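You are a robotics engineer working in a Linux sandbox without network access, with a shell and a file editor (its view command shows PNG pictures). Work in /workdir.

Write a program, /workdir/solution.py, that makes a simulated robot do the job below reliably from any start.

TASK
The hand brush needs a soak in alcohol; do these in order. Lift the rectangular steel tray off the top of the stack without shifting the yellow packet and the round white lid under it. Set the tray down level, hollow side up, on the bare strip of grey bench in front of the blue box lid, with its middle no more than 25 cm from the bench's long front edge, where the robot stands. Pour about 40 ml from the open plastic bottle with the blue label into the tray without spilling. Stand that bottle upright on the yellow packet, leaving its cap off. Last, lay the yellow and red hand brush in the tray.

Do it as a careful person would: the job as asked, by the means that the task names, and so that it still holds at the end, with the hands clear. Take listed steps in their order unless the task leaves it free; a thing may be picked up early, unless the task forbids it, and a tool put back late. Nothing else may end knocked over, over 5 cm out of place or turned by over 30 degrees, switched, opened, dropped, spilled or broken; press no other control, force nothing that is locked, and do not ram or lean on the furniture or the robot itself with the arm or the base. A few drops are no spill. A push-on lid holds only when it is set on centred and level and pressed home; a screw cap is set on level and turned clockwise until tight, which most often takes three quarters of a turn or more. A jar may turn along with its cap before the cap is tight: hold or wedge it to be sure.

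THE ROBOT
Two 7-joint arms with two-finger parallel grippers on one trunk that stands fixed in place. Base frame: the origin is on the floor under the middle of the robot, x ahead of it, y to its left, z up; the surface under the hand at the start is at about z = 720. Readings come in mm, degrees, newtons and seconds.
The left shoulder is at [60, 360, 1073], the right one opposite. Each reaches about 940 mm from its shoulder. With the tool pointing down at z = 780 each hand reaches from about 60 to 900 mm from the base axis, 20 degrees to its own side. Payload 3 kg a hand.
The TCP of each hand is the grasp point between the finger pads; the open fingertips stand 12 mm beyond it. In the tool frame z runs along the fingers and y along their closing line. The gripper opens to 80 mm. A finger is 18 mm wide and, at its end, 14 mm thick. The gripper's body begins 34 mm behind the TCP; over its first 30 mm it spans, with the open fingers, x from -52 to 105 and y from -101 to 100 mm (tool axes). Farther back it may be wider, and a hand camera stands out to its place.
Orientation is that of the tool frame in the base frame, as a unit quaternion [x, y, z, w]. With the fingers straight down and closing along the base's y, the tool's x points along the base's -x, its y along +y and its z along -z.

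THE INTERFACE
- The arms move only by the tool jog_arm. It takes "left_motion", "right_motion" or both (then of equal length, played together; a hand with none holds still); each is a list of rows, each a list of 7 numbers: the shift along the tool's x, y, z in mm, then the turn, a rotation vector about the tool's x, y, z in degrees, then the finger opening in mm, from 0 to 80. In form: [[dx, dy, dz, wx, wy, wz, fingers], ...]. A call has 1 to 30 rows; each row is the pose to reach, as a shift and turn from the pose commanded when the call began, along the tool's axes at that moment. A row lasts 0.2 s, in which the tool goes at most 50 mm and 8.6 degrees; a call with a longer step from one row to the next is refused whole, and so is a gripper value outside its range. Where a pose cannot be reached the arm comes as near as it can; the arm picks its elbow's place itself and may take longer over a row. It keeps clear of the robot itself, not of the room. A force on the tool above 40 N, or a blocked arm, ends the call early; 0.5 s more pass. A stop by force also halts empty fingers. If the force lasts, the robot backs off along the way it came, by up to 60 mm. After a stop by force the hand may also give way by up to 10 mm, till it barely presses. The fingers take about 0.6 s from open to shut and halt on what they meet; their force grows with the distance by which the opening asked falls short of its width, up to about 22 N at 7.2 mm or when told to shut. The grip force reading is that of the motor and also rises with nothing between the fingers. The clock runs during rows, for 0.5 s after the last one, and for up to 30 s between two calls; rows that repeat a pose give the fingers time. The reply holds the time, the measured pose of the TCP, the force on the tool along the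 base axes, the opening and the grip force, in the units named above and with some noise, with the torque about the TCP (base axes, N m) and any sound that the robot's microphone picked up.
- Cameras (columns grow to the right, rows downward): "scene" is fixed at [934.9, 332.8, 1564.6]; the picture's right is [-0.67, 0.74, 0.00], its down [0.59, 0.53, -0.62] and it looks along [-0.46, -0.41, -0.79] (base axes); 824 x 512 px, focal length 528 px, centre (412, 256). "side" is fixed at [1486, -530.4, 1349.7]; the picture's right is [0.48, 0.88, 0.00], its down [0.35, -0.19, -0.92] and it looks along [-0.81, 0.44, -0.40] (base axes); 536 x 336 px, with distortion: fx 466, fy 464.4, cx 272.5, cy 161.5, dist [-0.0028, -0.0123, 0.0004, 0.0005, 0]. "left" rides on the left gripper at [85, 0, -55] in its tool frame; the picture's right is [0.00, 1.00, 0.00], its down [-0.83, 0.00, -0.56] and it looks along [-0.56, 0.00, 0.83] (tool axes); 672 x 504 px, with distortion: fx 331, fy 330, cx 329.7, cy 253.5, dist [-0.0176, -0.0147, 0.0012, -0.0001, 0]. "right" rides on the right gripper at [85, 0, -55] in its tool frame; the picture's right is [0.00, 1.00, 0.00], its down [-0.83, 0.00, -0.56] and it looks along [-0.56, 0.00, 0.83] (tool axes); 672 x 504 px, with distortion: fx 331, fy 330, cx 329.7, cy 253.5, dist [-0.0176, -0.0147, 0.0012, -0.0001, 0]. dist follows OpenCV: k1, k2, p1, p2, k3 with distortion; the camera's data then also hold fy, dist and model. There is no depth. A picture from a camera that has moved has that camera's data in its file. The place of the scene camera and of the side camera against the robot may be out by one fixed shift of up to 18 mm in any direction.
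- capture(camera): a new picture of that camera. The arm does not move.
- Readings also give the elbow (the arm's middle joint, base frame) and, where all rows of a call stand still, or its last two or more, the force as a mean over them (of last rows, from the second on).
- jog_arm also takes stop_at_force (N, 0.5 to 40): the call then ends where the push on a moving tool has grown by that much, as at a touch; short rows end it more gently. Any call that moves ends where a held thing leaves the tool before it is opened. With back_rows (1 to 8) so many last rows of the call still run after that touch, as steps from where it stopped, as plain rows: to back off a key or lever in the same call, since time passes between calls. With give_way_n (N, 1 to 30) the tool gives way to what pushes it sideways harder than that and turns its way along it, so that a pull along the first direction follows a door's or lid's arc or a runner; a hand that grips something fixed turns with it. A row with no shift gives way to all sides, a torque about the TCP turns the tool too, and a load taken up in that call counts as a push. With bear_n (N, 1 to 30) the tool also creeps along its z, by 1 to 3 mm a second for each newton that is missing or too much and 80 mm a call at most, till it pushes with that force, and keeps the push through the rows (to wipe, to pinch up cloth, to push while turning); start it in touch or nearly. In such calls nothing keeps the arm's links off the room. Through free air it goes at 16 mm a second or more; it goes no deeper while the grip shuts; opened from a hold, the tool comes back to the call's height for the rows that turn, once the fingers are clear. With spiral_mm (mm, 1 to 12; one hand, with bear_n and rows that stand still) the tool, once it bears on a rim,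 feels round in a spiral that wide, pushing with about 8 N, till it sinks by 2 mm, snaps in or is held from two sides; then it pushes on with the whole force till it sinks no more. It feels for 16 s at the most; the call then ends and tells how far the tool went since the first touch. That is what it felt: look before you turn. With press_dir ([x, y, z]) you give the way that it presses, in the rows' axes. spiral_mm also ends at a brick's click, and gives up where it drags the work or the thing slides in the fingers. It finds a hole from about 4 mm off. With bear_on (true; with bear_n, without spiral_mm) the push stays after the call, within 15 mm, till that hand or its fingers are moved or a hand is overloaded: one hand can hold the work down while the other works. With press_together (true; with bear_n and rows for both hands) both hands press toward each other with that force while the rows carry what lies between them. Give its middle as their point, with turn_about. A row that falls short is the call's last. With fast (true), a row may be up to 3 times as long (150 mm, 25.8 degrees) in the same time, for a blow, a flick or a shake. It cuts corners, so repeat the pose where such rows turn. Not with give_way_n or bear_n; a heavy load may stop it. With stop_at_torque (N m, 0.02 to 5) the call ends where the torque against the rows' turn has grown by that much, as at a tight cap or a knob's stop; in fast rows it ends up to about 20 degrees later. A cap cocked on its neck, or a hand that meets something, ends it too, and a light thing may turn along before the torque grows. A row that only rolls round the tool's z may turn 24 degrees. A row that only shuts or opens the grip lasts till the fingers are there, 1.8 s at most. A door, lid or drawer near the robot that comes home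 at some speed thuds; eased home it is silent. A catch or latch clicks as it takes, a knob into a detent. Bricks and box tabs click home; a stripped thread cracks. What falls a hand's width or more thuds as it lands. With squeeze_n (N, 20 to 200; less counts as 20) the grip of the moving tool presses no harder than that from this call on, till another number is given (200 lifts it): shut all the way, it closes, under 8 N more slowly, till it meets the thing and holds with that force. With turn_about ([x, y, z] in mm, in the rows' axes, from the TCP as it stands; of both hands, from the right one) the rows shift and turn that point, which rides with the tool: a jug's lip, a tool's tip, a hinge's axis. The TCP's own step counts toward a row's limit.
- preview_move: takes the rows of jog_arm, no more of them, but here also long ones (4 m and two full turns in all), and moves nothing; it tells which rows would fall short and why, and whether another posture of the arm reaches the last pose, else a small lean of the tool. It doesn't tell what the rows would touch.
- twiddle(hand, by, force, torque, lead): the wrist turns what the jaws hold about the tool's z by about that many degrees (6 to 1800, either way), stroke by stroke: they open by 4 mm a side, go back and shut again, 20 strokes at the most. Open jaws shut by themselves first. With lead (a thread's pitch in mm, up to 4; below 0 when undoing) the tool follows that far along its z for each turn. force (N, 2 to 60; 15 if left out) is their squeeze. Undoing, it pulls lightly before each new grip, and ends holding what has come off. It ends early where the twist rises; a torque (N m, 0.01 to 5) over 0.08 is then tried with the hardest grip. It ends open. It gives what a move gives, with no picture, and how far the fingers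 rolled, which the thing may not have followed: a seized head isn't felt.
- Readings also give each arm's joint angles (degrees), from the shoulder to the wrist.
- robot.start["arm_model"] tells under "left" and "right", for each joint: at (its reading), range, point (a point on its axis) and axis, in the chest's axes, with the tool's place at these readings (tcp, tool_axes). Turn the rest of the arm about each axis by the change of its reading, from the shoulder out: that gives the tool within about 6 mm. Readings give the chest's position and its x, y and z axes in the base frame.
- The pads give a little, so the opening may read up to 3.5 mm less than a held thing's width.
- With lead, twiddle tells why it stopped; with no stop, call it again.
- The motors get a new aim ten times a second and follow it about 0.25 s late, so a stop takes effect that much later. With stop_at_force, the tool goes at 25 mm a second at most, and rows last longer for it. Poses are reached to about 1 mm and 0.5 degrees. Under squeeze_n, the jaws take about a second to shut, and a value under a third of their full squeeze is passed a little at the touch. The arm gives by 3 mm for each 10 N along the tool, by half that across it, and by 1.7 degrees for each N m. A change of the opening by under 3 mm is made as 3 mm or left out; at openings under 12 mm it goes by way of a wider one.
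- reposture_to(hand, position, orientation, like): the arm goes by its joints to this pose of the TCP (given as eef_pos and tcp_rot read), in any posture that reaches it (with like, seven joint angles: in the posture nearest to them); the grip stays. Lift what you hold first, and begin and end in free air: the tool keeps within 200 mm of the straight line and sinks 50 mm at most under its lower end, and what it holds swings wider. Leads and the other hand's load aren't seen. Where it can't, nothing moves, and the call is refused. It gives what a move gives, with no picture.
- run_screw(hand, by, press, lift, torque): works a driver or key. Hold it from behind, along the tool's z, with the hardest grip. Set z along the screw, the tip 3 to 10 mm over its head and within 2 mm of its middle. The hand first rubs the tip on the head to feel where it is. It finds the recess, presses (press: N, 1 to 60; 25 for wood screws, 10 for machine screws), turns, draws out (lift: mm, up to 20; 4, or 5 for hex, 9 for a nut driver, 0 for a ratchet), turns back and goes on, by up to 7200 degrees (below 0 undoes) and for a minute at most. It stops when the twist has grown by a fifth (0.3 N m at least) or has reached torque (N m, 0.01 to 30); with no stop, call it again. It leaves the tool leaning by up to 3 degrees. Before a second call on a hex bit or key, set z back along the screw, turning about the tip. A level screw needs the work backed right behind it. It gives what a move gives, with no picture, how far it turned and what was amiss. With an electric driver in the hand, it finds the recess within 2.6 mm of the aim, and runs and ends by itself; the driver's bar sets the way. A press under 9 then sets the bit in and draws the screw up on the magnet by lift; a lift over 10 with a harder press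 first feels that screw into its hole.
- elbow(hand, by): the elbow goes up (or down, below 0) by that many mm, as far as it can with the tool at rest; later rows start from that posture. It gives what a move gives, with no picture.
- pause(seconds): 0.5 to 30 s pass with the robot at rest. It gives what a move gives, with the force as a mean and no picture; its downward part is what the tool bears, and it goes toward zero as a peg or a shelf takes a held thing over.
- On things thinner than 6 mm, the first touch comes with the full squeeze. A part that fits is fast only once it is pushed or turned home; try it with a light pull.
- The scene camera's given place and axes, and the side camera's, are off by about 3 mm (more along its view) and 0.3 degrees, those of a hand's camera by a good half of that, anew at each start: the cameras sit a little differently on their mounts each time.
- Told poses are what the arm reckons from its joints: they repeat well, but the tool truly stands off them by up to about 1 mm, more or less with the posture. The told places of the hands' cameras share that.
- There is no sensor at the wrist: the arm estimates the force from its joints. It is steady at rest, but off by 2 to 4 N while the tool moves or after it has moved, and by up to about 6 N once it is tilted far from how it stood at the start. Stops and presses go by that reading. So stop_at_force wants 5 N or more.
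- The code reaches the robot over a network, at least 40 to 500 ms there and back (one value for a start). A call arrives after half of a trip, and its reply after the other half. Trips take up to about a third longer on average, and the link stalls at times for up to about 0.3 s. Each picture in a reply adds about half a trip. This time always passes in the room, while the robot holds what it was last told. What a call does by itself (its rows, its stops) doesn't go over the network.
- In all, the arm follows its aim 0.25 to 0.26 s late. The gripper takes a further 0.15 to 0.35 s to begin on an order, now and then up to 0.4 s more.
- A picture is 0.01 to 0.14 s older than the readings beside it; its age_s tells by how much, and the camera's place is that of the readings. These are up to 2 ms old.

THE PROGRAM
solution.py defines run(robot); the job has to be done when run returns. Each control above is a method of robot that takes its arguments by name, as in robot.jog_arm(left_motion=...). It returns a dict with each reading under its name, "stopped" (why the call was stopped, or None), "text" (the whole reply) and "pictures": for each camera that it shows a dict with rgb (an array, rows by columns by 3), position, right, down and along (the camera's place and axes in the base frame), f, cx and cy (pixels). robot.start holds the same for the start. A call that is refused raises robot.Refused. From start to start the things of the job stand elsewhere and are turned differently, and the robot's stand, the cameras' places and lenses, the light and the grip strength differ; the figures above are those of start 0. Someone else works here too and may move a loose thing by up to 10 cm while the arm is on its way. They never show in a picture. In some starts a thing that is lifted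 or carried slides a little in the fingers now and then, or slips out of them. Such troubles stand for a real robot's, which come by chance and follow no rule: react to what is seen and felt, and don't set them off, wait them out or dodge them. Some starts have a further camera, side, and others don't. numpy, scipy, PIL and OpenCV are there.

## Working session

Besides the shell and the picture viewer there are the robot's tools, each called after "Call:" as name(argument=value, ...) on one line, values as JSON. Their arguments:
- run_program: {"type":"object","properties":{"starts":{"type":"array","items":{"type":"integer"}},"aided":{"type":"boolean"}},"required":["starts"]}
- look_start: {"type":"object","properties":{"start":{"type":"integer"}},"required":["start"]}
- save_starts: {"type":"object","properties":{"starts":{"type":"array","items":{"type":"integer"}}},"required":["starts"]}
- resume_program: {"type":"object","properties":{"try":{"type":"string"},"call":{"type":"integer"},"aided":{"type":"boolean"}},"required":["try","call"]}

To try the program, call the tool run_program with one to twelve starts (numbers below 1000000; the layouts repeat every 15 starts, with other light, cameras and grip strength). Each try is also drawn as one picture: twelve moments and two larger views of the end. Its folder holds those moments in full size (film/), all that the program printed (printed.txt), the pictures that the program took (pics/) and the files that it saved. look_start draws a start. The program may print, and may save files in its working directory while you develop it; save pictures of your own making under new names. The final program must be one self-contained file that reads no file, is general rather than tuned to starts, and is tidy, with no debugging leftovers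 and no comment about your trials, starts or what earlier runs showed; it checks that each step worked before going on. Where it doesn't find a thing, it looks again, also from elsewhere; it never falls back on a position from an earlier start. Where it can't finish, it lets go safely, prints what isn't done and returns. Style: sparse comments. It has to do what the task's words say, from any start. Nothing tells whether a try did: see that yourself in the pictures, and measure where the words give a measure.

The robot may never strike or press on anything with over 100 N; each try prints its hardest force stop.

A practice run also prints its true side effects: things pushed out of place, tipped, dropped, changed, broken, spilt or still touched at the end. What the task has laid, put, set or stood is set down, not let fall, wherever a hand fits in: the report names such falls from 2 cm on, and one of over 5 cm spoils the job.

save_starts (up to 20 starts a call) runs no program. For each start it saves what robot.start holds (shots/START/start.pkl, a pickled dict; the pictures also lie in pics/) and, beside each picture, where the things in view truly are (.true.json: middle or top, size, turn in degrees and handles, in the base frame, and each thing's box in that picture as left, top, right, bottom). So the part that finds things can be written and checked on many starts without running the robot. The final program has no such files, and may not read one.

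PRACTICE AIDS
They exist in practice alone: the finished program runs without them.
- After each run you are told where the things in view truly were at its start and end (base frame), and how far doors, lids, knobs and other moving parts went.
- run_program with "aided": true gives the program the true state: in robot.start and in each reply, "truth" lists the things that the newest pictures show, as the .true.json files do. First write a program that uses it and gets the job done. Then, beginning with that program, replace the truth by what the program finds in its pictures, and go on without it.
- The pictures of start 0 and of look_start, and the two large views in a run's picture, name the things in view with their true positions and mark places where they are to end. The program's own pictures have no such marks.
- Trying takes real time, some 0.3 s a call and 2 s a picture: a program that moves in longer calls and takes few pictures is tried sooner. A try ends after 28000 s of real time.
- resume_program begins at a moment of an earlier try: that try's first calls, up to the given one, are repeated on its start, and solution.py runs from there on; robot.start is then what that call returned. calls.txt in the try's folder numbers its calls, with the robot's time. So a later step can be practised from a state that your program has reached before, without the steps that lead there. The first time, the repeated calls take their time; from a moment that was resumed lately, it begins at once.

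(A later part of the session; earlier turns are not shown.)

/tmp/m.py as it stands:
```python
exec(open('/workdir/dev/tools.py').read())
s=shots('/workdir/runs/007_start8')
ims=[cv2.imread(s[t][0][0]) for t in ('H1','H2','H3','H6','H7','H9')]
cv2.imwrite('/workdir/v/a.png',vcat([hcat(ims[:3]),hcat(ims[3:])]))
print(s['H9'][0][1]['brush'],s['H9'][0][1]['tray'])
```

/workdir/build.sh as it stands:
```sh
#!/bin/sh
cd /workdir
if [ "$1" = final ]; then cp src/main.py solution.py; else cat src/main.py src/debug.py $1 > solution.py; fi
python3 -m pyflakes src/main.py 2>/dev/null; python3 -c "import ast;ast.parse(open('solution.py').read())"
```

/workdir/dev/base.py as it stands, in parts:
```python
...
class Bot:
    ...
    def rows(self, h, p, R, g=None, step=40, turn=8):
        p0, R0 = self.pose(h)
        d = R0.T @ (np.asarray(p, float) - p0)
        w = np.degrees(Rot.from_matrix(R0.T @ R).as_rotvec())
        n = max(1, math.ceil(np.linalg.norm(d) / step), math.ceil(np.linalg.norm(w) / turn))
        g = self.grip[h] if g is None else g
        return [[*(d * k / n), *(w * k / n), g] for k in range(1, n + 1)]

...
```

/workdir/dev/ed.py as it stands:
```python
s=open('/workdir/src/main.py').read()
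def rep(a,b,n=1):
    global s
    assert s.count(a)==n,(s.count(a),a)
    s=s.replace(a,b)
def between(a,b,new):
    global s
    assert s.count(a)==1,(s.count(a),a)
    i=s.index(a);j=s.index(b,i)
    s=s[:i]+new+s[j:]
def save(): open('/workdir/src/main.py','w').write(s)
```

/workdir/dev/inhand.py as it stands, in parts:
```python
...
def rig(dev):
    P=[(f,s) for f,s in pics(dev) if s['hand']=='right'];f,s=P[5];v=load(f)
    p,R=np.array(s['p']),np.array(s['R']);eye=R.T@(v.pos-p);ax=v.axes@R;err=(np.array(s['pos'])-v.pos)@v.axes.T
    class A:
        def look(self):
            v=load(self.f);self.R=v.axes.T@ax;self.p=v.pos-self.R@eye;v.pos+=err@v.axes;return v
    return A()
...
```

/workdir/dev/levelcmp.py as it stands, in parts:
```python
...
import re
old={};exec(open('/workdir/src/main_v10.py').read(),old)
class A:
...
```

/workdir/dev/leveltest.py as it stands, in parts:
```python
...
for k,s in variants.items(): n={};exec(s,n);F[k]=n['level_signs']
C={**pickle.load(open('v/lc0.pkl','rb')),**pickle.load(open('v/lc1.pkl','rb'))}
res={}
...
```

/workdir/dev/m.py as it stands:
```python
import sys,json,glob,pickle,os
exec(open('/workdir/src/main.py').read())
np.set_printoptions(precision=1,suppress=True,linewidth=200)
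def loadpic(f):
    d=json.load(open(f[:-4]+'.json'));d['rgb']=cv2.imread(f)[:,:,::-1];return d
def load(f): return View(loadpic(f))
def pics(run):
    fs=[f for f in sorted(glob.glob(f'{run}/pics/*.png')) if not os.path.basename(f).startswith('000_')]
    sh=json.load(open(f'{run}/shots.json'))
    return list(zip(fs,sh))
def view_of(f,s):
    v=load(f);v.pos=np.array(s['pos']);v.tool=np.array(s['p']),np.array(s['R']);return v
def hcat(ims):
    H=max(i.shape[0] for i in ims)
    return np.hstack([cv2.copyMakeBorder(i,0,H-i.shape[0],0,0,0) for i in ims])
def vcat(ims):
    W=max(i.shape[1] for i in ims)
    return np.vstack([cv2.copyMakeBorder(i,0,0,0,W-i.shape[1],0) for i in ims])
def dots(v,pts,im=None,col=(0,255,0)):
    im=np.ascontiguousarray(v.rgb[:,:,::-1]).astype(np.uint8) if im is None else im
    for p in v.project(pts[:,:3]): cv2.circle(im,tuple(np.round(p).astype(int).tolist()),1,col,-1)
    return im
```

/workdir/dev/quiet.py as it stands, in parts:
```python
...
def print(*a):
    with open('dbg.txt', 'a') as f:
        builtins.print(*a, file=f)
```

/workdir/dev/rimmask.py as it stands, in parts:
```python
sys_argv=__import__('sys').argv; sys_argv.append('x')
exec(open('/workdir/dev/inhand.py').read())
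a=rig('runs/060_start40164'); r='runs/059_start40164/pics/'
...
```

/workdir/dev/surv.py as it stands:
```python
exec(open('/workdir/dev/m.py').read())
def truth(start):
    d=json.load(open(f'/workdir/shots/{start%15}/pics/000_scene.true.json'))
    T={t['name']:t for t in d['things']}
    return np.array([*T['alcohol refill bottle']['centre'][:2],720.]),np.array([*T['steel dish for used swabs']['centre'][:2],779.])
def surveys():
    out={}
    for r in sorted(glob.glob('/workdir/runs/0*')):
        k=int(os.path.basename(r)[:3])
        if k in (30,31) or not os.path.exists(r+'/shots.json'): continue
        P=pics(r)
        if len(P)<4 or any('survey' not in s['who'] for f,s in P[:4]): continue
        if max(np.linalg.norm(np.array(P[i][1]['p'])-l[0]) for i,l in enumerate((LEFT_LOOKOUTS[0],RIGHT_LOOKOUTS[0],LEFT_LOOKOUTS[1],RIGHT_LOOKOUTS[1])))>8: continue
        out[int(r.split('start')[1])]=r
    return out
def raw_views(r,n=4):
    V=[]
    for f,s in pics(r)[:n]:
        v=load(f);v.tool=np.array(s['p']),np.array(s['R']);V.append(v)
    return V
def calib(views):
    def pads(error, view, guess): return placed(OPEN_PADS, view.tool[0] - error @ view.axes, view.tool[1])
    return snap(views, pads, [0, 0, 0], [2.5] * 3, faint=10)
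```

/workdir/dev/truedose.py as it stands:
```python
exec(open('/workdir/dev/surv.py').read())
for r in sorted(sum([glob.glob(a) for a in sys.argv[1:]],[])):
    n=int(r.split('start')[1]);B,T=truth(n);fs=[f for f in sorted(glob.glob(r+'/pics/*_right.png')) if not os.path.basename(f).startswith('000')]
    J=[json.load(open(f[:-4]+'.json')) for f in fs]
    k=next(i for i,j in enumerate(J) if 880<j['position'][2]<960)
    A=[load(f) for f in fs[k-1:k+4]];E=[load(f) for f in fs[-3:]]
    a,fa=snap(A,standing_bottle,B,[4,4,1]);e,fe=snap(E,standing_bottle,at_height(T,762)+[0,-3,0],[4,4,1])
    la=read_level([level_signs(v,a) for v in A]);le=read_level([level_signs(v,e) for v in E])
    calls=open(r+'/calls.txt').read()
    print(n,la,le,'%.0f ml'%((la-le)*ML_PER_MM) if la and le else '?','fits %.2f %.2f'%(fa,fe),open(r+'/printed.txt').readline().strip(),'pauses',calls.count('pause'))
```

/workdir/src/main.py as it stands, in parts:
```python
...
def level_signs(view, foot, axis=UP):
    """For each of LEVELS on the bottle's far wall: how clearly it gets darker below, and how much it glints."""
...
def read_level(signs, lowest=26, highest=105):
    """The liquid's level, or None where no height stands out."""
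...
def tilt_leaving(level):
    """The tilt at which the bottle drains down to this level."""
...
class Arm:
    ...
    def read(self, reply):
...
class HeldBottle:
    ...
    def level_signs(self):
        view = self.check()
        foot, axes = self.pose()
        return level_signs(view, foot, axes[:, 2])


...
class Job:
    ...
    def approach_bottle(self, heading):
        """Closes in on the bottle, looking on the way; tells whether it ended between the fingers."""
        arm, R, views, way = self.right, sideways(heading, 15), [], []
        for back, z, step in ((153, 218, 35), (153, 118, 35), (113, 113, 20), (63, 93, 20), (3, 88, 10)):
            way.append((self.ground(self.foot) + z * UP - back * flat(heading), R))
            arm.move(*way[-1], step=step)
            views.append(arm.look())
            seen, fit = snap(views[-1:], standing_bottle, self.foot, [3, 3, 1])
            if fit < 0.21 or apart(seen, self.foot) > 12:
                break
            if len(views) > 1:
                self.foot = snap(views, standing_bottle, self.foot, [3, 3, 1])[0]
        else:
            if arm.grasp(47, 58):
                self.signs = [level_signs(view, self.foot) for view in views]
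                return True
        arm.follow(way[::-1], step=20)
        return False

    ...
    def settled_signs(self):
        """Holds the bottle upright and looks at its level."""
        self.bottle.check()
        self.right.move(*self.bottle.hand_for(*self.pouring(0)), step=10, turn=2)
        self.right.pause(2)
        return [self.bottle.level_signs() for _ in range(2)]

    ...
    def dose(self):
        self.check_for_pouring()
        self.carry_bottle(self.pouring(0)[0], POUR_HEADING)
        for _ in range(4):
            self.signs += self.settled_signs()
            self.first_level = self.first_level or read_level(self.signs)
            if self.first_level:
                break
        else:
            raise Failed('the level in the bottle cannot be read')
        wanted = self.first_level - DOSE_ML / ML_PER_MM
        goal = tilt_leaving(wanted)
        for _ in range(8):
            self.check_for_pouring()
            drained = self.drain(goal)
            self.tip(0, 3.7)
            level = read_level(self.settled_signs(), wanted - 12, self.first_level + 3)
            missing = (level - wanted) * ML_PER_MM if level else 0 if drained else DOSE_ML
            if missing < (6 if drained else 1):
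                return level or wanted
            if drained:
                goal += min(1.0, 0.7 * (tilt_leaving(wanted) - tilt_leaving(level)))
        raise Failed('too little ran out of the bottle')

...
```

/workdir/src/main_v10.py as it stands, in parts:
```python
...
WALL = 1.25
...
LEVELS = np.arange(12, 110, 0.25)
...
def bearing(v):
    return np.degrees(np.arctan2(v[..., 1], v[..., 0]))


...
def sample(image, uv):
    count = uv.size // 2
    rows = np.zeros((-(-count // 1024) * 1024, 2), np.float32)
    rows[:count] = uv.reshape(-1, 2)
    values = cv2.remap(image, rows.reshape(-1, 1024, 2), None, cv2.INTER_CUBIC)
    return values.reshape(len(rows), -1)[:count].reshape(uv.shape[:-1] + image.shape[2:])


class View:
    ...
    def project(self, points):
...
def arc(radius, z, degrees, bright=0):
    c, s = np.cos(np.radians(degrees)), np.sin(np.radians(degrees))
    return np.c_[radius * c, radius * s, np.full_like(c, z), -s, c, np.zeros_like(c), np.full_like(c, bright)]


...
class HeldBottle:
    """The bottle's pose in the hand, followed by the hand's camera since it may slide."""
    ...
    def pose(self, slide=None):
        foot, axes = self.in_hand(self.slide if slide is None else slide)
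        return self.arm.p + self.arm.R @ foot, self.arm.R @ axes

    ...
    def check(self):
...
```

```bash
cd /workdir; python3 - <<'E'
exec(open('/workdir/dev/m.py').read())
res=pickle.load(open('v/lt.pkl','rb'));rows=[]
for r,g in res.items():
    g=g['base'];H=g['H'][:2] or g['S'][-1:]*2
    a=read_level(g['S']+H);b=read_level([np.mean(g['S'],0),np.mean(H,0)]);e=read_level(g['E'])
    if a is None or b is None or abs(a-b)>1.1: print(r,a,b,'end',e,len(g['H']))
    else: rows.append(b-a)
print(len(rows),np.mean(rows),np.std(rows))
E
python3 dev/truedose.py runs/061_start50178 runs/059_start40165
```

```text
runs/064_start60183 None 71.75 end 53.0 0
184 -0.09782608695652174 0.1859775938290073
40165 None 44.5 ? fits 0.34 0.46 Poured about 42 ml. pauses 3
50178 None 61.5 ? fits 0.31 0.28 Poured about 39 ml. pauses 3
```

```bash
cd /workdir; python3 - <<'E'
exec(open('/workdir/dev/ed.py').read())
rep("self.signs = [level_signs(view, self.foot) for view in views]","self.signs = [np.mean([level_signs(view, self.foot) for view in views], 0)]")
rep("return [self.bottle.level_signs() for _ in range(2)]","return np.mean([self.bottle.level_signs() for _ in range(2)], 0)")
rep("self.signs += self.settled_signs()","self.signs.append(self.settled_signs())")
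rep("level = read_level(self.settled_signs(), wanted - 12","level = read_level([self.settled_signs()], wanted - 12")
rep("goal += min(1.0, 0.7 * (tilt_leaving(wanted) - tilt_leaving(level)))","goal += min(1.0, 0.1 * (missing - 3))")
save()
E
cp src/main.py src/main_v13.py; ./build.sh final; cmp solution.py src/main.py && echo built; diff src/main_v12.py src/main.py
```

```text
built
781c781
<                 self.signs = [level_signs(view, self.foot) for view in views]
---
>                 self.signs = [np.mean([level_signs(view, self.foot) for view in views], 0)]
905c905
<         return [self.bottle.level_signs() for _ in range(2)]
---
>         return np.mean([self.bottle.level_signs() for _ in range(2)], 0)
916c916
<             self.signs += self.settled_signs()
---
>             self.signs.append(self.settled_signs())
928c928
<             level = read_level(self.settled_signs(), wanted - 12, self.first_level + 3)
---
>             level = read_level([self.settled_signs()], wanted - 12, self.first_level + 3)
933c933
<                 goal += min(1.0, 0.7 * (tilt_leaving(wanted) - tilt_leaving(level)))
---
>                 goal += min(1.0, 0.1 * (missing - 3))
```

Call:
run_program(starts=[70195,70196,70197,70198,70199,70200,70201,70202,70203,70204,70205,70206])

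```text
start 70195: the program ran to its end; ended at 150 s after 107 calls; force stops 0; side effects: none; picture: runs/065_start70195/film.png
truly, at the start (base frame, mm): steel dish for used swabs middle [380.0, 0.0, 771.0], turned -90.0 degrees; bench front top [378.0, 170.0, 720.0], turned -90.0 degrees; alcohol refill bottle middle [469.0, -382.0, 795.0], turned -85.0 degrees; yellow taped packet middle [380.0, 0.0, 747.0], turned -90.0 degrees; yellow hand brush middle [820.0, 62.0, 732.0], turned -73.0 degrees; black right sandal middle [716.0, 259.0, 760.0], turned 136.0 degrees; pale blue toothbrush middle [715.0, 91.0, 727.0], turned 95.0 degrees; blue screw cap middle [500.0, -250.0, 728.0], turned -90.0 degrees; white wipe middle [775.0, -91.0, 750.0], its own corners [[769.0, -13.0, 747.0], [708.0, -155.0, 721.0], [822.0, -179.0, 720.0], [794.0, -19.0, 744.0]], 58% lying open; white pail lid middle [380.0, 0.0, 726.0], turned -90.0 degrees; steel pump dish middle [930.0, 242.0, 815.0], slid to -0.0 (shut 0.0, open 6.0); cotton swab middle [868.0, 389.0, 747.0], turned -74.0 degrees; steel pump collar middle [930.0, 242.0, 768.0], turned -81.0 degrees; cotton swab middle [867.0, 384.0, 741.0], turned -66.0 degrees; cotton swab middle [865.0, 395.0, 743.0], turned -99.0 degrees; cotton swab middle [870.0, 394.0, 743.0], turned -99.0 degrees
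truly, at the end (base frame, mm): steel dish for used swabs middle [403.0, 214.0, 729.0], turned -90.0 degrees; bench front top [378.0, 170.0, 720.0], turned -90.0 degrees; alcohol refill bottle middle [378.0, -4.0, 837.0], turned -44.0 degrees; yellow taped packet middle [380.0, 0.0, 747.0], turned -90.0 degrees; yellow hand brush middle [401.0, 236.0, 738.0], turned -90.0 degrees; blue screw cap middle [500.0, -250.0, 728.0], turned -90.0 degrees; cream brush cup middle [610.0, -570.0, 768.0], turned -90.0 degrees; black right sandal middle [716.0, 259.0, 760.0], turned 136.0 degrees
truly, parts that move: steel pump dish slides from 0 (shut) to 6 (open) mm: -0 at the start, -0 to -0 on the way, -0 at the end
Poured about 52 ml.
All steps are done.

start 70196: the program ran to its end; ended at 150 s after 104 calls; force stops 0; side effects: none; picture: runs/065_start70196/film.png
truly, at the start (base frame, mm): steel dish for used swabs middle [380.0, 0.0, 771.0], turned -90.0 degrees; bench front top [378.0, 170.0, 720.0], turned -90.0 degrees; alcohol refill bottle middle [287.0, -350.0, 795.0], turned 156.0 degrees; yellow taped packet middle [380.0, 0.0, 747.0], turned -90.0 degrees; yellow hand brush middle [820.0, 62.0, 732.0], turned -73.0 degrees; black right sandal middle [716.0, 259.0, 760.0], turned 136.0 degrees; pale blue toothbrush middle [715.0, 91.0, 727.0], turned 95.0 degrees; blue screw cap middle [500.0, -250.0, 728.0], turned -90.0 degrees; steel pump dish middle [930.0, 242.0, 815.0], slid to -0.0 (shut 0.0, open 6.0); yellow tape roll middle [780.0, -48.0, 735.0], turned -50.0 degrees; steel pump collar middle [930.0, 242.0, 768.0], turned -81.0 degrees; white pail lid middle [380.0, 0.0, 726.0], turned -90.0 degrees; white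 wipe middle [775.0, -91.0, 750.0], its own corners [[769.0, -13.0, 747.0], [708.0, -155.0, 721.0], [822.0, -179.0, 720.0], [794.0, -19.0, 744.0]], 58% lying open; white bowl middle [918.0, 130.0, 750.0], turned -90.0 degrees; glass pump bottle middle [930.0, 242.0, 760.0], turned -81.0 degrees
truly, at the end (base frame, mm): steel dish for used swabs middle [407.0, 214.0, 729.0], turned -90.0 degrees; bench front top [378.0, 170.0, 720.0], turned -90.0 degrees; alcohol refill bottle middle [379.0, -3.0, 837.0], turned 160.0 degrees; yellow taped packet middle [380.0, 0.0, 747.0], turned -90.0 degrees; yellow hand brush middle [405.0, 235.0, 738.0], turned -90.0 degrees; blue screw cap middle [500.0, -250.0, 728.0], turned -90.0 degrees; cream brush cup middle [610.0, -570.0, 768.0], turned -90.0 degrees; black right sandal middle [716.0, 259.0, 760.0], turned 136.0 degrees
truly, parts that move: steel pump dish slides from 0 (shut) to 6 (open) mm: -0 at the start, -0 to -0 on the way, -0 at the end
Poured about 39 ml.
All steps are done.

start 70197: the program ran to its end; ended at 157 s after 104 calls; force stops 0; side effects: none; picture: runs/065_start70197/film.png
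truly, at the start (base frame, mm): steel dish for used swabs middle [380.0, -50.0, 771.0], turned -90.0 degrees; bench front top [378.0, 120.0, 720.0], turned -90.0 degrees; alcohol refill bottle middle [348.0, -279.0, 795.0], turned 98.0 degrees; yellow taped packet middle [380.0, -50.0, 747.0], turned -90.0 degrees; yellow hand brush middle [820.0, 12.0, 732.0], turned -73.0 degrees; black right sandal middle [716.0, 209.0, 760.0], turned 136.0 degrees; blue screw cap middle [500.0, -300.0, 728.0], turned -90.0 degrees; pale blue toothbrush middle [715.0, 41.0, 727.0], turned 95.0 degrees; white wipe middle [775.0, -141.0, 750.0], its own corners [[769.0, -63.0, 747.0], [708.0, -205.0, 721.0], [821.0, -229.0, 720.0], [794.0, -69.0, 744.0]], 58% lying open; yellow tape roll middle [780.0, -98.0, 735.0], turned -50.0 degrees; steel pump dish middle [930.0, 192.0, 815.0], slid to -0.0 (shut 0.0, open 6.0); white pail lid middle [380.0, -50.0, 726.0], turned -90.0 degrees
truly, at the end (base frame, mm): steel dish for used swabs middle [405.0, 163.0, 729.0], turned -90.0 degrees; bench front top [378.0, 120.0, 720.0], turned -90.0 degrees; alcohol refill bottle middle [378.0, -54.0, 837.0], turned 111.0 degrees; yellow taped packet middle [380.0, -50.0, 747.0], turned -90.0 degrees; yellow hand brush middle [404.0, 189.0, 738.0], turned -90.0 degrees; blue screw cap middle [500.0, -300.0, 728.0], turned -90.0 degrees; cream brush cup middle [610.0, -620.0, 768.0], turned -90.0 degrees; white pail lid middle [380.0, -50.0, 726.0], turned -90.0 degrees
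truly, parts that move: steel pump dish slides from 0 (shut) to 6 (open) mm: -0 at the start, -0 to -0 on the way, -0 at the end
Poured about 40 ml.
All steps are done.

start 70198: the program ran to its end; ended at 163 s after 105 calls; force stops 0; side effects: none; picture: runs/065_start70198/film.png
truly, at the start (base frame, mm): steel dish for used swabs middle [380.0, 0.0, 771.0], turned -90.0 degrees; bench front top [378.0, 170.0, 720.0], turned -90.0 degrees; alcohol refill bottle middle [346.0, -385.0, 795.0], turned -36.0 degrees; yellow taped packet middle [380.0, 0.0, 747.0], turned -90.0 degrees; yellow hand brush middle [820.0, 62.0, 732.0], turned -73.0 degrees; black right sandal middle [716.0, 259.0, 760.0], turned 136.0 degrees; blue screw cap middle [500.0, -250.0, 728.0], turned -90.0 degrees; pale blue toothbrush middle [715.0, 91.0, 727.0], turned 95.0 degrees; white pail lid middle [380.0, 0.0, 726.0], turned -90.0 degrees; cream brush cup middle [610.0, -570.0, 768.0], turned -90.0 degrees
truly, at the end (base frame, mm): steel dish for used swabs middle [404.0, 213.0, 729.0], turned -90.0 degrees; bench front top [378.0, 170.0, 720.0], turned -90.0 degrees; alcohol refill bottle middle [378.0, -1.0, 837.0], turned -24.0 degrees; yellow taped packet middle [380.0, 0.0, 747.0], turned -90.0 degrees; yellow hand brush middle [403.0, 233.0, 737.0], turned -90.0 degrees; blue screw cap middle [500.0, -250.0, 728.0], turned -90.0 degrees; cream brush cup middle [610.0, -570.0, 768.0], turned -90.0 degrees; black right sandal middle [716.0, 259.0, 760.0], turned 136.0 degrees
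truly, parts that move: steel pump dish slides from 0 (shut) to 6 (open) mm: -0 at the start, -0 to -0 on the way, -0 at the end
Poured about 42 ml.
All steps are done.

start 70199: the program ran to its end; ended at 141 s after 105 calls; force stops 0; side effects: none; picture: runs/065_start70199/film.png
truly, at the start (base frame, mm): steel dish for used swabs middle [380.0, 50.0, 771.0], turned -90.0 degrees; bench front top [378.0, 220.0, 720.0], turned -90.0 degrees; alcohol refill bottle middle [456.0, -298.0, 795.0], turned 76.0 degrees; yellow taped packet middle [380.0, 50.0, 747.0], turned -90.0 degrees; yellow hand brush middle [820.0, 112.0, 732.0], turned -73.0 degrees; blue screw cap middle [500.0, -200.0, 728.0], turned -90.0 degrees; white pail lid middle [380.0, 50.0, 726.0], turned -90.0 degrees; black right sandal middle [716.0, 309.0, 760.0], turned 136.0 degrees; pale blue toothbrush middle [715.0, 141.0, 727.0], turned 95.0 degrees; white wipe middle [775.0, -41.0, 750.0], its own corners [[770.0, 37.0, 747.0], [708.0, -105.0, 721.0], [822.0, -129.0, 720.0], [794.0, 31.0, 744.0]], 58% lying open
truly, at the end (base frame, mm): steel dish for used swabs middle [402.0, 264.0, 729.0], turned -89.0 degrees; bench front top [378.0, 220.0, 720.0], turned -90.0 degrees; alcohol refill bottle middle [380.0, 49.0, 837.0], turned 109.0 degrees; yellow taped packet middle [380.0, 50.0, 747.0], turned -90.0 degrees; yellow hand brush middle [402.0, 288.0, 738.0], turned -90.0 degrees; blue screw cap middle [500.0, -200.0, 728.0], turned -90.0 degrees; cream brush cup middle [610.0, -520.0, 768.0], turned -90.0 degrees; black right sandal middle [716.0, 309.0, 760.0], turned 136.0 degrees
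truly, parts that move: steel pump dish slides from 0 (shut) to 6 (open) mm: -0 at the start, -0 to -0 on the way, -0 at the end
Poured about 40 ml.
All steps are done.

start 70200: the program ran to its end; ended at 146 s after 104 calls; force stops 0; side effects: none; picture: runs/065_start70200/film.png
truly, at the start (base frame, mm): steel dish for used swabs middle [380.0, 0.0, 771.0], turned -90.0 degrees; bench front top [378.0, 170.0, 720.0], turned -90.0 degrees; alcohol refill bottle middle [275.0, -195.0, 795.0], turned 88.0 degrees; yellow taped packet middle [380.0, 0.0, 747.0], turned -90.0 degrees; yellow hand brush middle [820.0, 62.0, 732.0], turned -73.0 degrees; blue screw cap middle [500.0, -250.0, 728.0], turned -90.0 degrees; black right sandal middle [716.0, 259.0, 760.0], turned 136.0 degrees; white wipe middle [775.0, -91.0, 750.0], its own corners [[769.0, -13.0, 747.0], [708.0, -155.0, 721.0], [822.0, -179.0, 720.0], [794.0, -19.0, 744.0]], 58% lying open; pale blue toothbrush middle [715.0, 91.0, 727.0], turned 95.0 degrees; yellow tape roll middle [780.0, -48.0, 735.0], turned -50.0 degrees; white pail lid middle [380.0, 0.0, 726.0], turned -90.0 degrees; cream brush cup middle [610.0, -570.0, 768.0], turned -90.0 degrees
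truly, at the end (base frame, mm): steel dish for used swabs middle [406.0, 215.0, 729.0], turned -90.0 degrees; bench front top [378.0, 170.0, 720.0], turned -90.0 degrees; alcohol refill bottle middle [377.0, -4.0, 837.0], turned 90.0 degrees; yellow taped packet middle [380.0, 0.0, 747.0], turned -90.0 degrees; yellow hand brush middle [405.0, 237.0, 738.0], turned -91.0 degrees; blue screw cap middle [500.0, -250.0, 728.0], turned -90.0 degrees; cream brush cup middle [610.0, -570.0, 768.0], turned -90.0 degrees; black right sandal middle [716.0, 259.0, 760.0], turned 136.0 degrees
truly, parts that move: steel pump dish slides from 0 (shut) to 6 (open) mm: -0 at the start, -0 to -0 on the way, -0 at the end
Poured about 42 ml.
All steps are done.

start 70201: the program ran to its end; ended at 185 s after 107 calls; force stops 0; side effects: none; picture: runs/065_start70201/film.png
truly, at the start (base frame, mm): steel dish for used swabs middle [430.0, 50.0, 771.0], turned -90.0 degrees; bench front top [428.0, 220.0, 720.0], turned -90.0 degrees; alcohol refill bottle middle [386.0, -75.0, 795.0], turned -88.0 degrees; yellow taped packet middle [430.0, 50.0, 747.0], turned -90.0 degrees; yellow hand brush middle [870.0, 112.0, 732.0], turned -73.0 degrees; blue screw cap middle [550.0, -200.0, 728.0], turned -90.0 degrees; white pail lid middle [430.0, 50.0, 726.0], turned -90.0 degrees; black right sandal middle [766.0, 310.0, 760.0], turned 136.0 degrees; white wipe middle [825.0, -41.0, 750.0], its own corners [[820.0, 37.0, 747.0], [758.0, -105.0, 721.0], [872.0, -129.0, 720.0], [844.0, 31.0, 744.0]], 58% lying open; pale blue toothbrush middle [765.0, 141.0, 727.0], turned 95.0 degrees
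truly, at the end (base frame, mm): steel dish for used swabs middle [457.0, 267.0, 729.0], turned -90.0 degrees; bench front top [428.0, 220.0, 720.0], turned -90.0 degrees; alcohol refill bottle middle [426.0, 44.0, 837.0], turned -78.0 degrees; yellow taped packet middle [430.0, 50.0, 747.0], turned -90.0 degrees; yellow hand brush middle [456.0, 290.0, 738.0], turned -91.0 degrees; blue screw cap middle [550.0, -200.0, 728.0], turned -90.0 degrees; cream brush cup middle [660.0, -520.0, 768.0], turned -90.0 degrees; black right sandal middle [766.0, 310.0, 760.0], turned 136.0 degrees
truly, parts that move: steel pump dish slides from 0 (shut) to 6 (open) mm: -0 at the start, -0 to -0 on the way, -0 at the end
Poured about 43 ml.
All steps are done.

start 70202: the program ran to its end; ended at 143 s after 104 calls; force stops 0; side effects: none; picture: runs/065_start70202/film.png
truly, at the start (base frame, mm): steel dish for used swabs middle [430.0, 50.0, 771.0], turned -90.0 degrees; bench front top [428.0, 220.0, 720.0], turned -90.0 degrees; alcohol refill bottle middle [393.0, -254.0, 795.0], turned 8.0 degrees; yellow taped packet middle [430.0, 50.0, 747.0], turned -90.0 degrees; yellow hand brush middle [870.0, 112.0, 732.0], turned -73.0 degrees; blue screw cap middle [550.0, -200.0, 728.0], turned -90.0 degrees; black right sandal middle [766.0, 310.0, 760.0], turned 136.0 degrees; pale blue toothbrush middle [765.0, 141.0, 727.0], turned 95.0 degrees; white pail lid middle [430.0, 50.0, 726.0], turned -90.0 degrees; white wipe middle [825.0, -41.0, 750.0], its own corners [[820.0, 37.0, 747.0], [758.0, -105.0, 721.0], [872.0, -129.0, 720.0], [844.0, 31.0, 744.0]], 58% lying open
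truly, at the end (base frame, mm): steel dish for used swabs middle [455.0, 265.0, 729.0], turned -90.0 degrees; bench front top [428.0, 220.0, 720.0], turned -90.0 degrees; alcohol refill bottle middle [430.0, 48.0, 837.0], turned 20.0 degrees; yellow taped packet middle [430.0, 50.0, 747.0], turned -90.0 degrees; yellow hand brush middle [454.0, 288.0, 738.0], turned -90.0 degrees; blue screw cap middle [550.0, -200.0, 728.0], turned -90.0 degrees; cream brush cup middle [660.0, -520.0, 768.0], turned -90.0 degrees; black right sandal middle [766.0, 310.0, 760.0], turned 136.0 degrees
truly, parts that move: steel pump dish slides from 0 (shut) to 6 (open) mm: -0 at the start, -0 to -0 on the way, -0 at the end
Poured about 40 ml.
All steps are done.

start 70203: the program ran to its end; ended at 156 s after 104 calls; force stops 0; side effects: none; picture: runs/065_start70203/film.png
truly, at the start (base frame, mm): steel dish for used swabs middle [380.0, 0.0, 771.0], turned -90.0 degrees; bench front top [378.0, 170.0, 720.0], turned -90.0 degrees; alcohol refill bottle middle [483.0, -346.0, 795.0], turned -1.0 degrees; yellow taped packet middle [380.0, 0.0, 747.0], turned -90.0 degrees; yellow hand brush middle [820.0, 62.0, 732.0], turned -73.0 degrees; black right sandal middle [716.0, 259.0, 760.0], turned 136.0 degrees; pale blue toothbrush middle [715.0, 91.0, 727.0], turned 95.0 degrees; blue screw cap middle [500.0, -250.0, 728.0], turned -90.0 degrees; cream brush cup middle [610.0, -570.0, 768.0], turned -90.0 degrees; white pail lid middle [380.0, 0.0, 726.0], turned -90.0 degrees; steel pump dish middle [930.0, 242.0, 815.0], slid to -0.0 (shut 0.0, open 6.0); yellow tape roll middle [780.0, -48.0, 735.0], turned -50.0 degrees; steel pump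 collar middle [930.0, 242.0, 768.0], turned -81.0 degrees
truly, at the end (base frame, mm): steel dish for used swabs middle [408.0, 213.0, 729.0], turned -90.0 degrees; bench front top [378.0, 170.0, 720.0], turned -90.0 degrees; alcohol refill bottle middle [380.0, -3.0, 837.0], turned 36.0 degrees; yellow taped packet middle [380.0, 0.0, 747.0], turned -90.0 degrees; yellow hand brush middle [409.0, 237.0, 738.0], turned -90.0 degrees; blue screw cap middle [500.0, -250.0, 728.0], turned -90.0 degrees; cream brush cup middle [610.0, -570.0, 768.0], turned -90.0 degrees; black right sandal middle [716.0, 259.0, 760.0], turned 136.0 degrees
truly, parts that move: steel pump dish slides from 0 (shut) to 6 (open) mm: -0 at the start, -0 to -0 on the way, -0 at the end
Poured about 38 ml.
All steps are done.

start 70204: the program ran to its end; ended at 179 s after 120 calls; force stops 0; side effects: none; picture: runs/065_start70204/film.png
truly, at the start (base frame, mm): steel dish for used swabs middle [380.0, 50.0, 771.0], turned -90.0 degrees; bench front top [378.0, 220.0, 720.0], turned -90.0 degrees; alcohol refill bottle middle [420.0, -232.0, 795.0], turned 78.0 degrees; yellow taped packet middle [380.0, 50.0, 747.0], turned -90.0 degrees; yellow hand brush middle [820.0, 112.0, 732.0], turned -73.0 degrees; black right sandal middle [716.0, 309.0, 760.0], turned 136.0 degrees; blue screw cap middle [500.0, -200.0, 728.0], turned -90.0 degrees; pale blue toothbrush middle [715.0, 141.0, 727.0], turned 95.0 degrees; steel pump dish middle [930.0, 292.0, 815.0], slid to -0.0 (shut 0.0, open 6.0); steel pump collar middle [930.0, 292.0, 768.0], turned -81.0 degrees; white wipe middle [775.0, -41.0, 750.0], its own corners [[770.0, 37.0, 747.0],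 [708.0, -105.0, 721.0], [822.0, -129.0, 720.0], [794.0, 31.0, 744.0]], 58% lying open
truly, at the end (base frame, mm): steel dish for used swabs middle [405.0, 264.0, 729.0], turned -90.0 degrees; bench front top [378.0, 220.0, 720.0], turned -90.0 degrees; alcohol refill bottle middle [381.0, 45.0, 837.0], turned 108.0 degrees; yellow taped packet middle [380.0, 50.0, 747.0], turned -90.0 degrees; yellow hand brush middle [405.0, 288.0, 738.0], turned -90.0 degrees; blue screw cap middle [500.0, -200.0, 728.0], turned -90.0 degrees; cream brush cup middle [610.0, -520.0, 768.0], turned -90.0 degrees; black right sandal middle [716.0, 309.0, 760.0], turned 136.0 degrees
truly, parts that move: steel pump dish slides from 0 (shut) to 6 (open) mm: -0 at the start, -0 to -0 on the way, -0 at the end
Poured about 40 ml.
All steps are done.

start 70205: the program ran to its end; ended at 146 s after 105 calls; force stops 0; side effects: none; picture: runs/065_start70205/film.png
truly, at the start (base frame, mm): steel dish for used swabs middle [380.0, 0.0, 771.0], turned -90.0 degrees; bench front top [378.0, 170.0, 720.0], turned -90.0 degrees; alcohol refill bottle middle [402.0, -351.0, 795.0], turned 105.0 degrees; yellow taped packet middle [380.0, 0.0, 747.0], turned -90.0 degrees; yellow hand brush middle [820.0, 62.0, 732.0], turned -73.0 degrees; black right sandal middle [716.0, 259.0, 760.0], turned 136.0 degrees; blue screw cap middle [500.0, -250.0, 728.0], turned -90.0 degrees; pale blue toothbrush middle [715.0, 91.0, 727.0], turned 95.0 degrees; steel pump dish middle [930.0, 242.0, 815.0], slid to -0.0 (shut 0.0, open 6.0); steel pump collar middle [930.0, 242.0, 768.0], turned -81.0 degrees; cotton swab middle [868.0, 389.0, 747.0], turned -74.0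 degrees; cotton swab middle [867.0, 384.0, 741.0], turned -66.0 degrees; glass pump bottle middle [930.0, 242.0, 760.0], turned -81.0 degrees; cotton swab middle [865.0, 395.0, 743.0], turned -99.0 degrees; cotton swab middle [871.0, 386.0, 741.0], turned -66.0 degrees; cotton swab middle [870.0, 394.0, 743.0], turned -99.0 degrees
truly, at the end (base frame, mm): steel dish for used swabs middle [406.0, 214.0, 729.0], turned -90.0 degrees; bench front top [378.0, 170.0, 720.0], turned -90.0 degrees; alcohol refill bottle middle [379.0, -1.0, 837.0], turned 125.0 degrees; yellow taped packet middle [380.0, 0.0, 747.0], turned -90.0 degrees; yellow hand brush middle [406.0, 235.0, 738.0], turned -91.0 degrees; blue screw cap middle [500.0, -250.0, 728.0], turned -90.0 degrees; cream brush cup middle [610.0, -570.0, 768.0], turned -90.0 degrees; black right sandal middle [716.0, 259.0, 760.0], turned 136.0 degrees
truly, parts that move: steel pump dish slides from 0 (shut) to 6 (open) mm: -0 at the start, -0 to -0 on the way, -0 at the end
Poured about 41 ml.
All steps are done.

start 70206: the program ran to its end; ended at 145 s after 105 calls; force stops 0; side effects: none; picture: runs/065_start70206/film.png
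truly, at the start (base frame, mm): steel dish for used swabs middle [380.0, 0.0, 771.0], turned -90.0 degrees; bench front top [378.0, 170.0, 720.0], turned -90.0 degrees; alcohol refill bottle middle [362.0, -130.0, 795.0], turned 14.0 degrees; yellow taped packet middle [380.0, 0.0, 747.0], turned -90.0 degrees; yellow hand brush middle [820.0, 62.0, 732.0], turned -73.0 degrees; blue screw cap middle [500.0, -250.0, 728.0], turned -90.0 degrees; black right sandal middle [716.0, 259.0, 760.0], turned 136.0 degrees; white wipe middle [775.0, -91.0, 750.0], its own corners [[769.0, -13.0, 747.0], [708.0, -155.0, 721.0], [822.0, -179.0, 720.0], [794.0, -19.0, 744.0]], 58% lying open; pale blue toothbrush middle [715.0, 91.0, 727.0], turned 95.0 degrees; yellow tape roll middle [780.0, -48.0, 735.0], turned -50.0 degrees; steel pump dish middle [930.0, 242.0, 815.0], slid to -0.0 (shut 0.0, open 6.0); white pail lid middle [380.0, 0.0, 726.0], turned -90.0 degrees; steel pump collar middle [930.0, 242.0, 768.0], turned -81.0 degrees; cotton swab middle [868.0, 389.0, 747.0], turned -74.0 degrees; cotton swab middle [865.0, 395.0, 743.0], turned -99.0 degrees; cotton swab middle [867.0, 384.0, 741.0], turned -66.0 degrees
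truly, at the end (base frame, mm): steel dish for used swabs middle [408.0, 215.0, 729.0], turned -90.0 degrees; bench front top [378.0, 170.0, 720.0], turned -90.0 degrees; alcohol refill bottle middle [379.0, -2.0, 837.0], turned 29.0 degrees; yellow taped packet middle [380.0, 0.0, 747.0], turned -90.0 degrees; yellow hand brush middle [408.0, 238.0, 738.0], turned -91.0 degrees; blue screw cap middle [500.0, -250.0, 728.0], turned -90.0 degrees; cream brush cup middle [610.0, -570.0, 768.0], turned -90.0 degrees; black right sandal middle [716.0, 259.0, 760.0], turned 136.0 degrees
truly, parts that move: steel pump dish slides from 0 (shut) to 6 (open) mm: -0 at the start, -0 to -0 on the way, -0 at the end
Poured about 44 ml.
All steps are done.
```

```bash
cd /workdir; python3 dev/truedose.py 'runs/065_*'; python3 dev/wallview.py runs/065_start70195; awk '{printf "%s ", ($4=="capture"?"c":($4=="jog_arm"?"j":($4=="pause"?"P"$2:"R")))} END{print ""}' runs/065_start70195/calls.txt; ls runs/065_start70195/pics/*right.png | xargs -n1 basename | tr '\n' ' '; ls runs/065_start70195; ./build.sh
```

```text
70195 66.75 47.5 40 ml fits 0.36 0.44 Poured about 52 ml. pauses 3
70196 78.25 59.5 39 ml fits 0.47 0.43 Poured about 39 ml. pauses 3
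70197 74.25 54.25 41 ml fits 0.37 0.36 Poured about 40 ml. pauses 3
70198 74.5 54.25 42 ml fits 0.35 0.41 Poured about 42 ml. pauses 3
70199 70.5 50.5 41 ml fits 0.32 0.46 Poured about 40 ml. pauses 3
70200 56.75 35.5 44 ml fits 0.51 0.44 Poured about 42 ml. pauses 3
70201 58.0 38.0 41 ml fits 0.41 0.36 Poured about 43 ml. pauses 3
70202 62.5 44.0 38 ml fits 0.38 0.41 Poured about 40 ml. pauses 3
70203 None 61.0 ? fits 0.40 0.36 Poured about 38 ml. pauses 3
70204 58.5 40.0 38 ml fits 0.30 0.38 Poured about 40 ml. pauses 4
70205 65.5 46.25 40 ml fits 0.43 0.41 Poured about 41 ml. pauses 3
70206 69.5 49.25 42 ml fits 0.45 0.46 Poured about 44 ml. pauses 3
[ 468.7 -381.7  719.3] [ 469. -382.  720.] [377.3  -2.9 761.2]
R R c c R R c c j c c j j c j j j j j j j j j j j c j j c j c j c j c j c j c c j j c c j c j P66.2 c c c j c c j c j c j c j c j P88.0 c j c j P97.8 c c j c c j c j j j c j c j c j c R c R c j c j c j j j j j j j j j j j c j 
000_right.png 005_right.png 010_right.png 013_right.png 036_right.png 038_right.png 040_right.png 043_right.png 045_right.png 047_right.png 048_right.png 052_right.png 056_right.png 059_right.png 060_right.png 064_right.png 067_right.png 070_right.png 072_right.png 074_right.png 079_right.png 082_right.png 085_right.png 086_right.png 090_right.png 092_right.png 097_right.png 099_right.png 101_right.png calls.txt
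film
film.png
pics
printed.txt
solution.py
```

View /workdir/v/a.png

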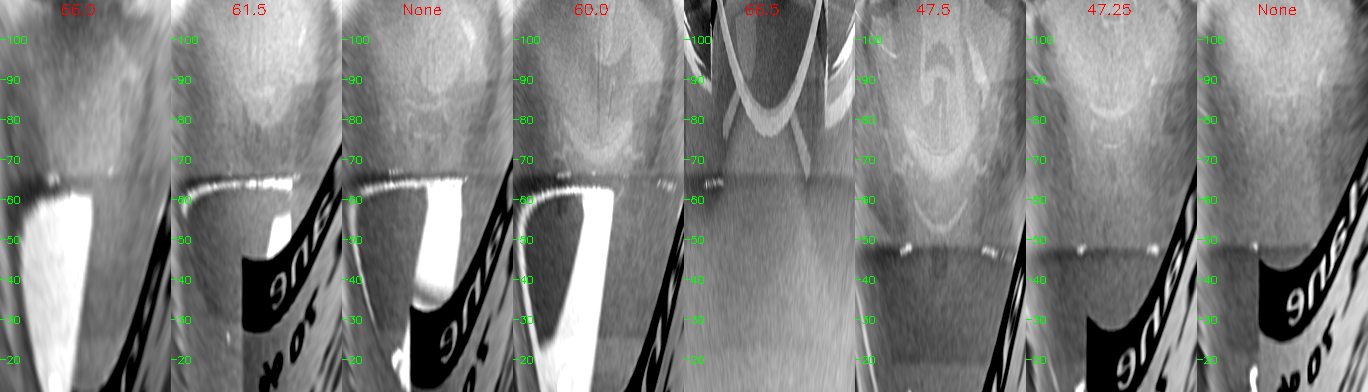

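Call:
run_program(starts=[70195])

```text
start 70195: the program ran to its end; ended at 149 s after 108 calls; force stops 0; side effects: none; picture: runs/066_start70195/film.png
truly, at the start (base frame, mm): steel dish for used swabs middle [380.0, 0.0, 771.0], turned -90.0 degrees; bench front top [378.0, 170.0, 720.0], turned -90.0 degrees; alcohol refill bottle middle [469.0, -382.0, 795.0], turned -85.0 degrees; yellow taped packet middle [380.0, 0.0, 747.0], turned -90.0 degrees; yellow hand brush middle [820.0, 62.0, 732.0], turned -73.0 degrees; black right sandal middle [716.0, 259.0, 760.0], turned 136.0 degrees; pale blue toothbrush middle [715.0, 91.0, 727.0], turned 95.0 degrees; blue screw cap middle [500.0, -250.0, 728.0], turned -90.0 degrees; white wipe middle [775.0, -91.0, 750.0], its own corners [[769.0, -13.0, 747.0], [708.0, -155.0, 721.0], [822.0, -179.0, 720.0], [794.0, -19.0, 744.0]], 58% lying open; white pail lid middle [380.0, 0.0, 726.0], turned -90.0 degrees; steel pump dish middle [930.0, 242.0, 815.0], slid to -0.0 (shut 0.0, open 6.0); cotton swab middle [868.0, 389.0, 747.0], turned -74.0 degrees; steel pump collar middle [930.0, 242.0, 768.0], turned -81.0 degrees; cotton swab middle [867.0, 384.0, 741.0], turned -66.0 degrees; cotton swab middle [865.0, 395.0, 743.0], turned -99.0 degrees; cotton swab middle [870.0, 394.0, 743.0], turned -99.0 degrees
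truly, at the end (base frame, mm): steel dish for used swabs middle [404.0, 215.0, 729.0], turned -90.0 degrees; bench front top [378.0, 170.0, 720.0], turned -90.0 degrees; alcohol refill bottle middle [377.0, -4.0, 837.0], turned -47.0 degrees; yellow taped packet middle [380.0, 0.0, 747.0], turned -90.0 degrees; yellow hand brush middle [403.0, 238.0, 738.0], turned -90.0 degrees; blue screw cap middle [500.0, -250.0, 728.0], turned -90.0 degrees; cream brush cup middle [610.0, -570.0, 768.0], turned -90.0 degrees; black right sandal middle [716.0, 259.0, 760.0], turned 136.0 degrees
truly, parts that move: steel pump dish slides from 0 (shut) to 6 (open) mm: -0 at the start, -0 to -0 on the way, -0 at the end
Poured about 42 ml.
All steps are done.
```

```bash
cd /workdir; cat > dev/rimmask2.py <<'E'
__import__('sys').argv.append('x')
exec(open('/workdir/dev/inhand.py').read())
old={};exec(open('/workdir/src/main_v10.py').read(),old)
a=rig('runs/066_start70195'); r='runs/065_start70195/pics/'
a.f=r+'047_right.png';a.look();b=HeldBottle(a,np.array([468.7,-381.7,719.3]),bearing(a.R[:,2]))
ims=[]
for n in '048 052 056 059 060 064 067 070 072 074 079 082 085 086'.split():
    a.f=r+n+'_right.png';v=b.check()
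    if n not in('060','085','086'): continue
    foot,axes=b.pose();axis=axes[:,2]
    wall = arc(26.9 - WALL, 0, bearing(foot - v.pos) + np.arange(-85, 86.0))[:, :3]
    P=foot + wall + LEVELS[::-1, None, None] * axis / axis[2]
    g = sample(v.grey, v.project(P))
    im=cv2.cvtColor(np.clip((g - np.median(g)) * 4 + 128, 0, 255).astype(np.uint8),cv2.COLOR_GRAY2BGR)
    s=level_signs(v,foot,axis)
    pl=np.zeros((len(LEVELS),120,3),np.uint8)
    for row,c in zip(s,((0,255,0),(0,128,255))):
        for i,x in enumerate(row[::-1]): pl[i,int(np.clip(30+x*35,0,119))]=c
    for z in range(20,110,10): cv2.putText(pl,str(z),(95,int((LEVELS[-1]-z)*4)+4),0,0.4,(255,255,255))
    ims+= [im,pl]; print(n,b.slide,read_level([s]),read_level([old['level_signs'](v,foot,axis)]))
cv2.imwrite('v/a.png',cv2.resize(hcat(ims),None,fx=1.5,fy=1.5))
E
python3 dev/rimmask2.py
```

```text
060 [ 1.9 -1.5 -1.6  0.3 -0.3] 65.75 65.75
085 [ 1.2 -1.3 -3.1  3.8 -0.1] 41.0 None
086 [ 1.3 -1.3 -3.1  3.8 -0.1] 41.0 40.75
```

View /workdir/v/a.png

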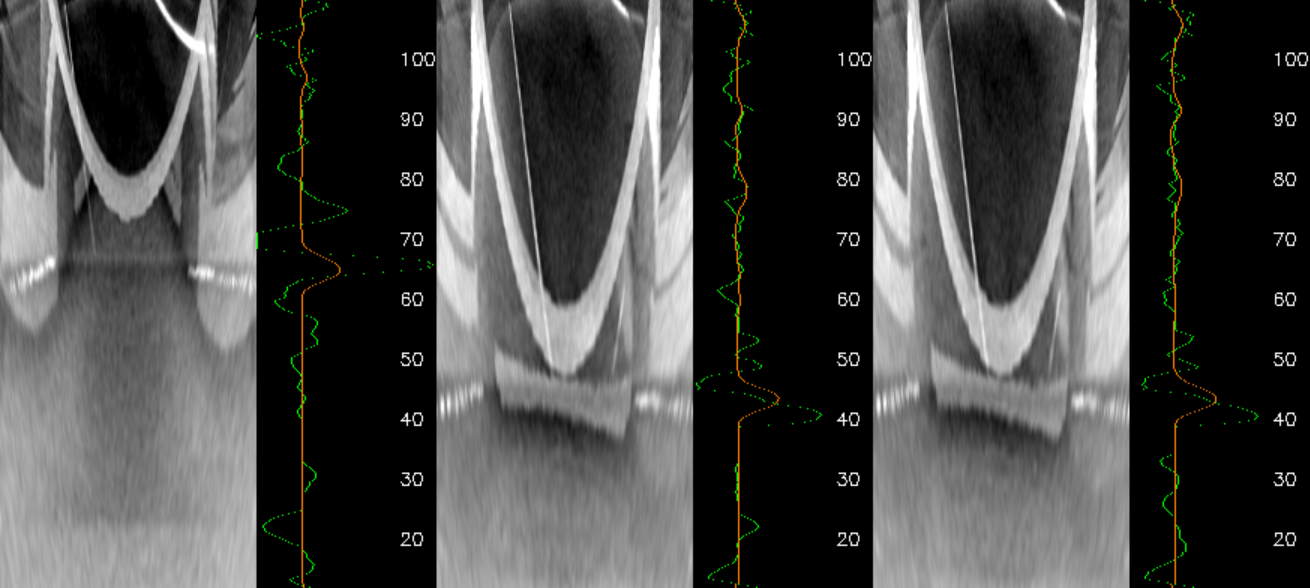

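```bash
cd /workdir; cat > dev/band.py <<'E'
exec(open('/workdir/dev/m.py').read())
C={**pickle.load(open('v/lc0.pkl','rb')),**pickle.load(open('v/lc1.pkl','rb'))};L=[]
for r,D in C.items():
    for f,pos,axes,foot,axis in D['H'][1::2]:
        d=pos-foot;ez=d@axis;ex=np.linalg.norm(d-ez*axis);L.append(((ex-14)/(ez-150),ex,ez,r,f,pos,axes,foot,axis))
L.sort(key=lambda x:x[0]);print(len(L),np.percentile([l[0] for l in L],[0,2,5,10,25,50,75,90,100]).round(2).tolist())
seen=[];ims=[]
for q,ex,ez,r,f,pos,axes,foot,axis in L:
    if r in seen: continue
    seen.append(r);v=load(f);v.pos,v.axes=pos,axes
    wall = arc(26.9 - WALL, 0, bearing(foot - v.pos) + np.arange(-85, 86.0))[:, :3]
    g = sample(v.grey, v.project(foot + wall + LEVELS[::-1, None, None] * axis / axis[2]))
    im=cv2.cvtColor(np.clip((g - np.median(g)) * 4 + 128, 0, 255).astype(np.uint8),cv2.COLOR_GRAY2BGR)
    for k,t in enumerate(('%.2f %.0f %.0f'%(q,ex,ez),r[5:],str(read_level([level_signs(v,foot,axis)])))): cv2.putText(im,t,(4,350+17*k),0,0.5,(0,0,255))
    ims.append(im)
    if len(ims)==16: break
cv2.imwrite('v/a.png',vcat([hcat(ims[:8]),hcat(ims[8:])]))
E
python3 dev/band.py
```

```text
311 [-0.22, 0.04, 0.32, 0.48, 0.53, 0.58, 0.61, 0.65, 1.05]
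```

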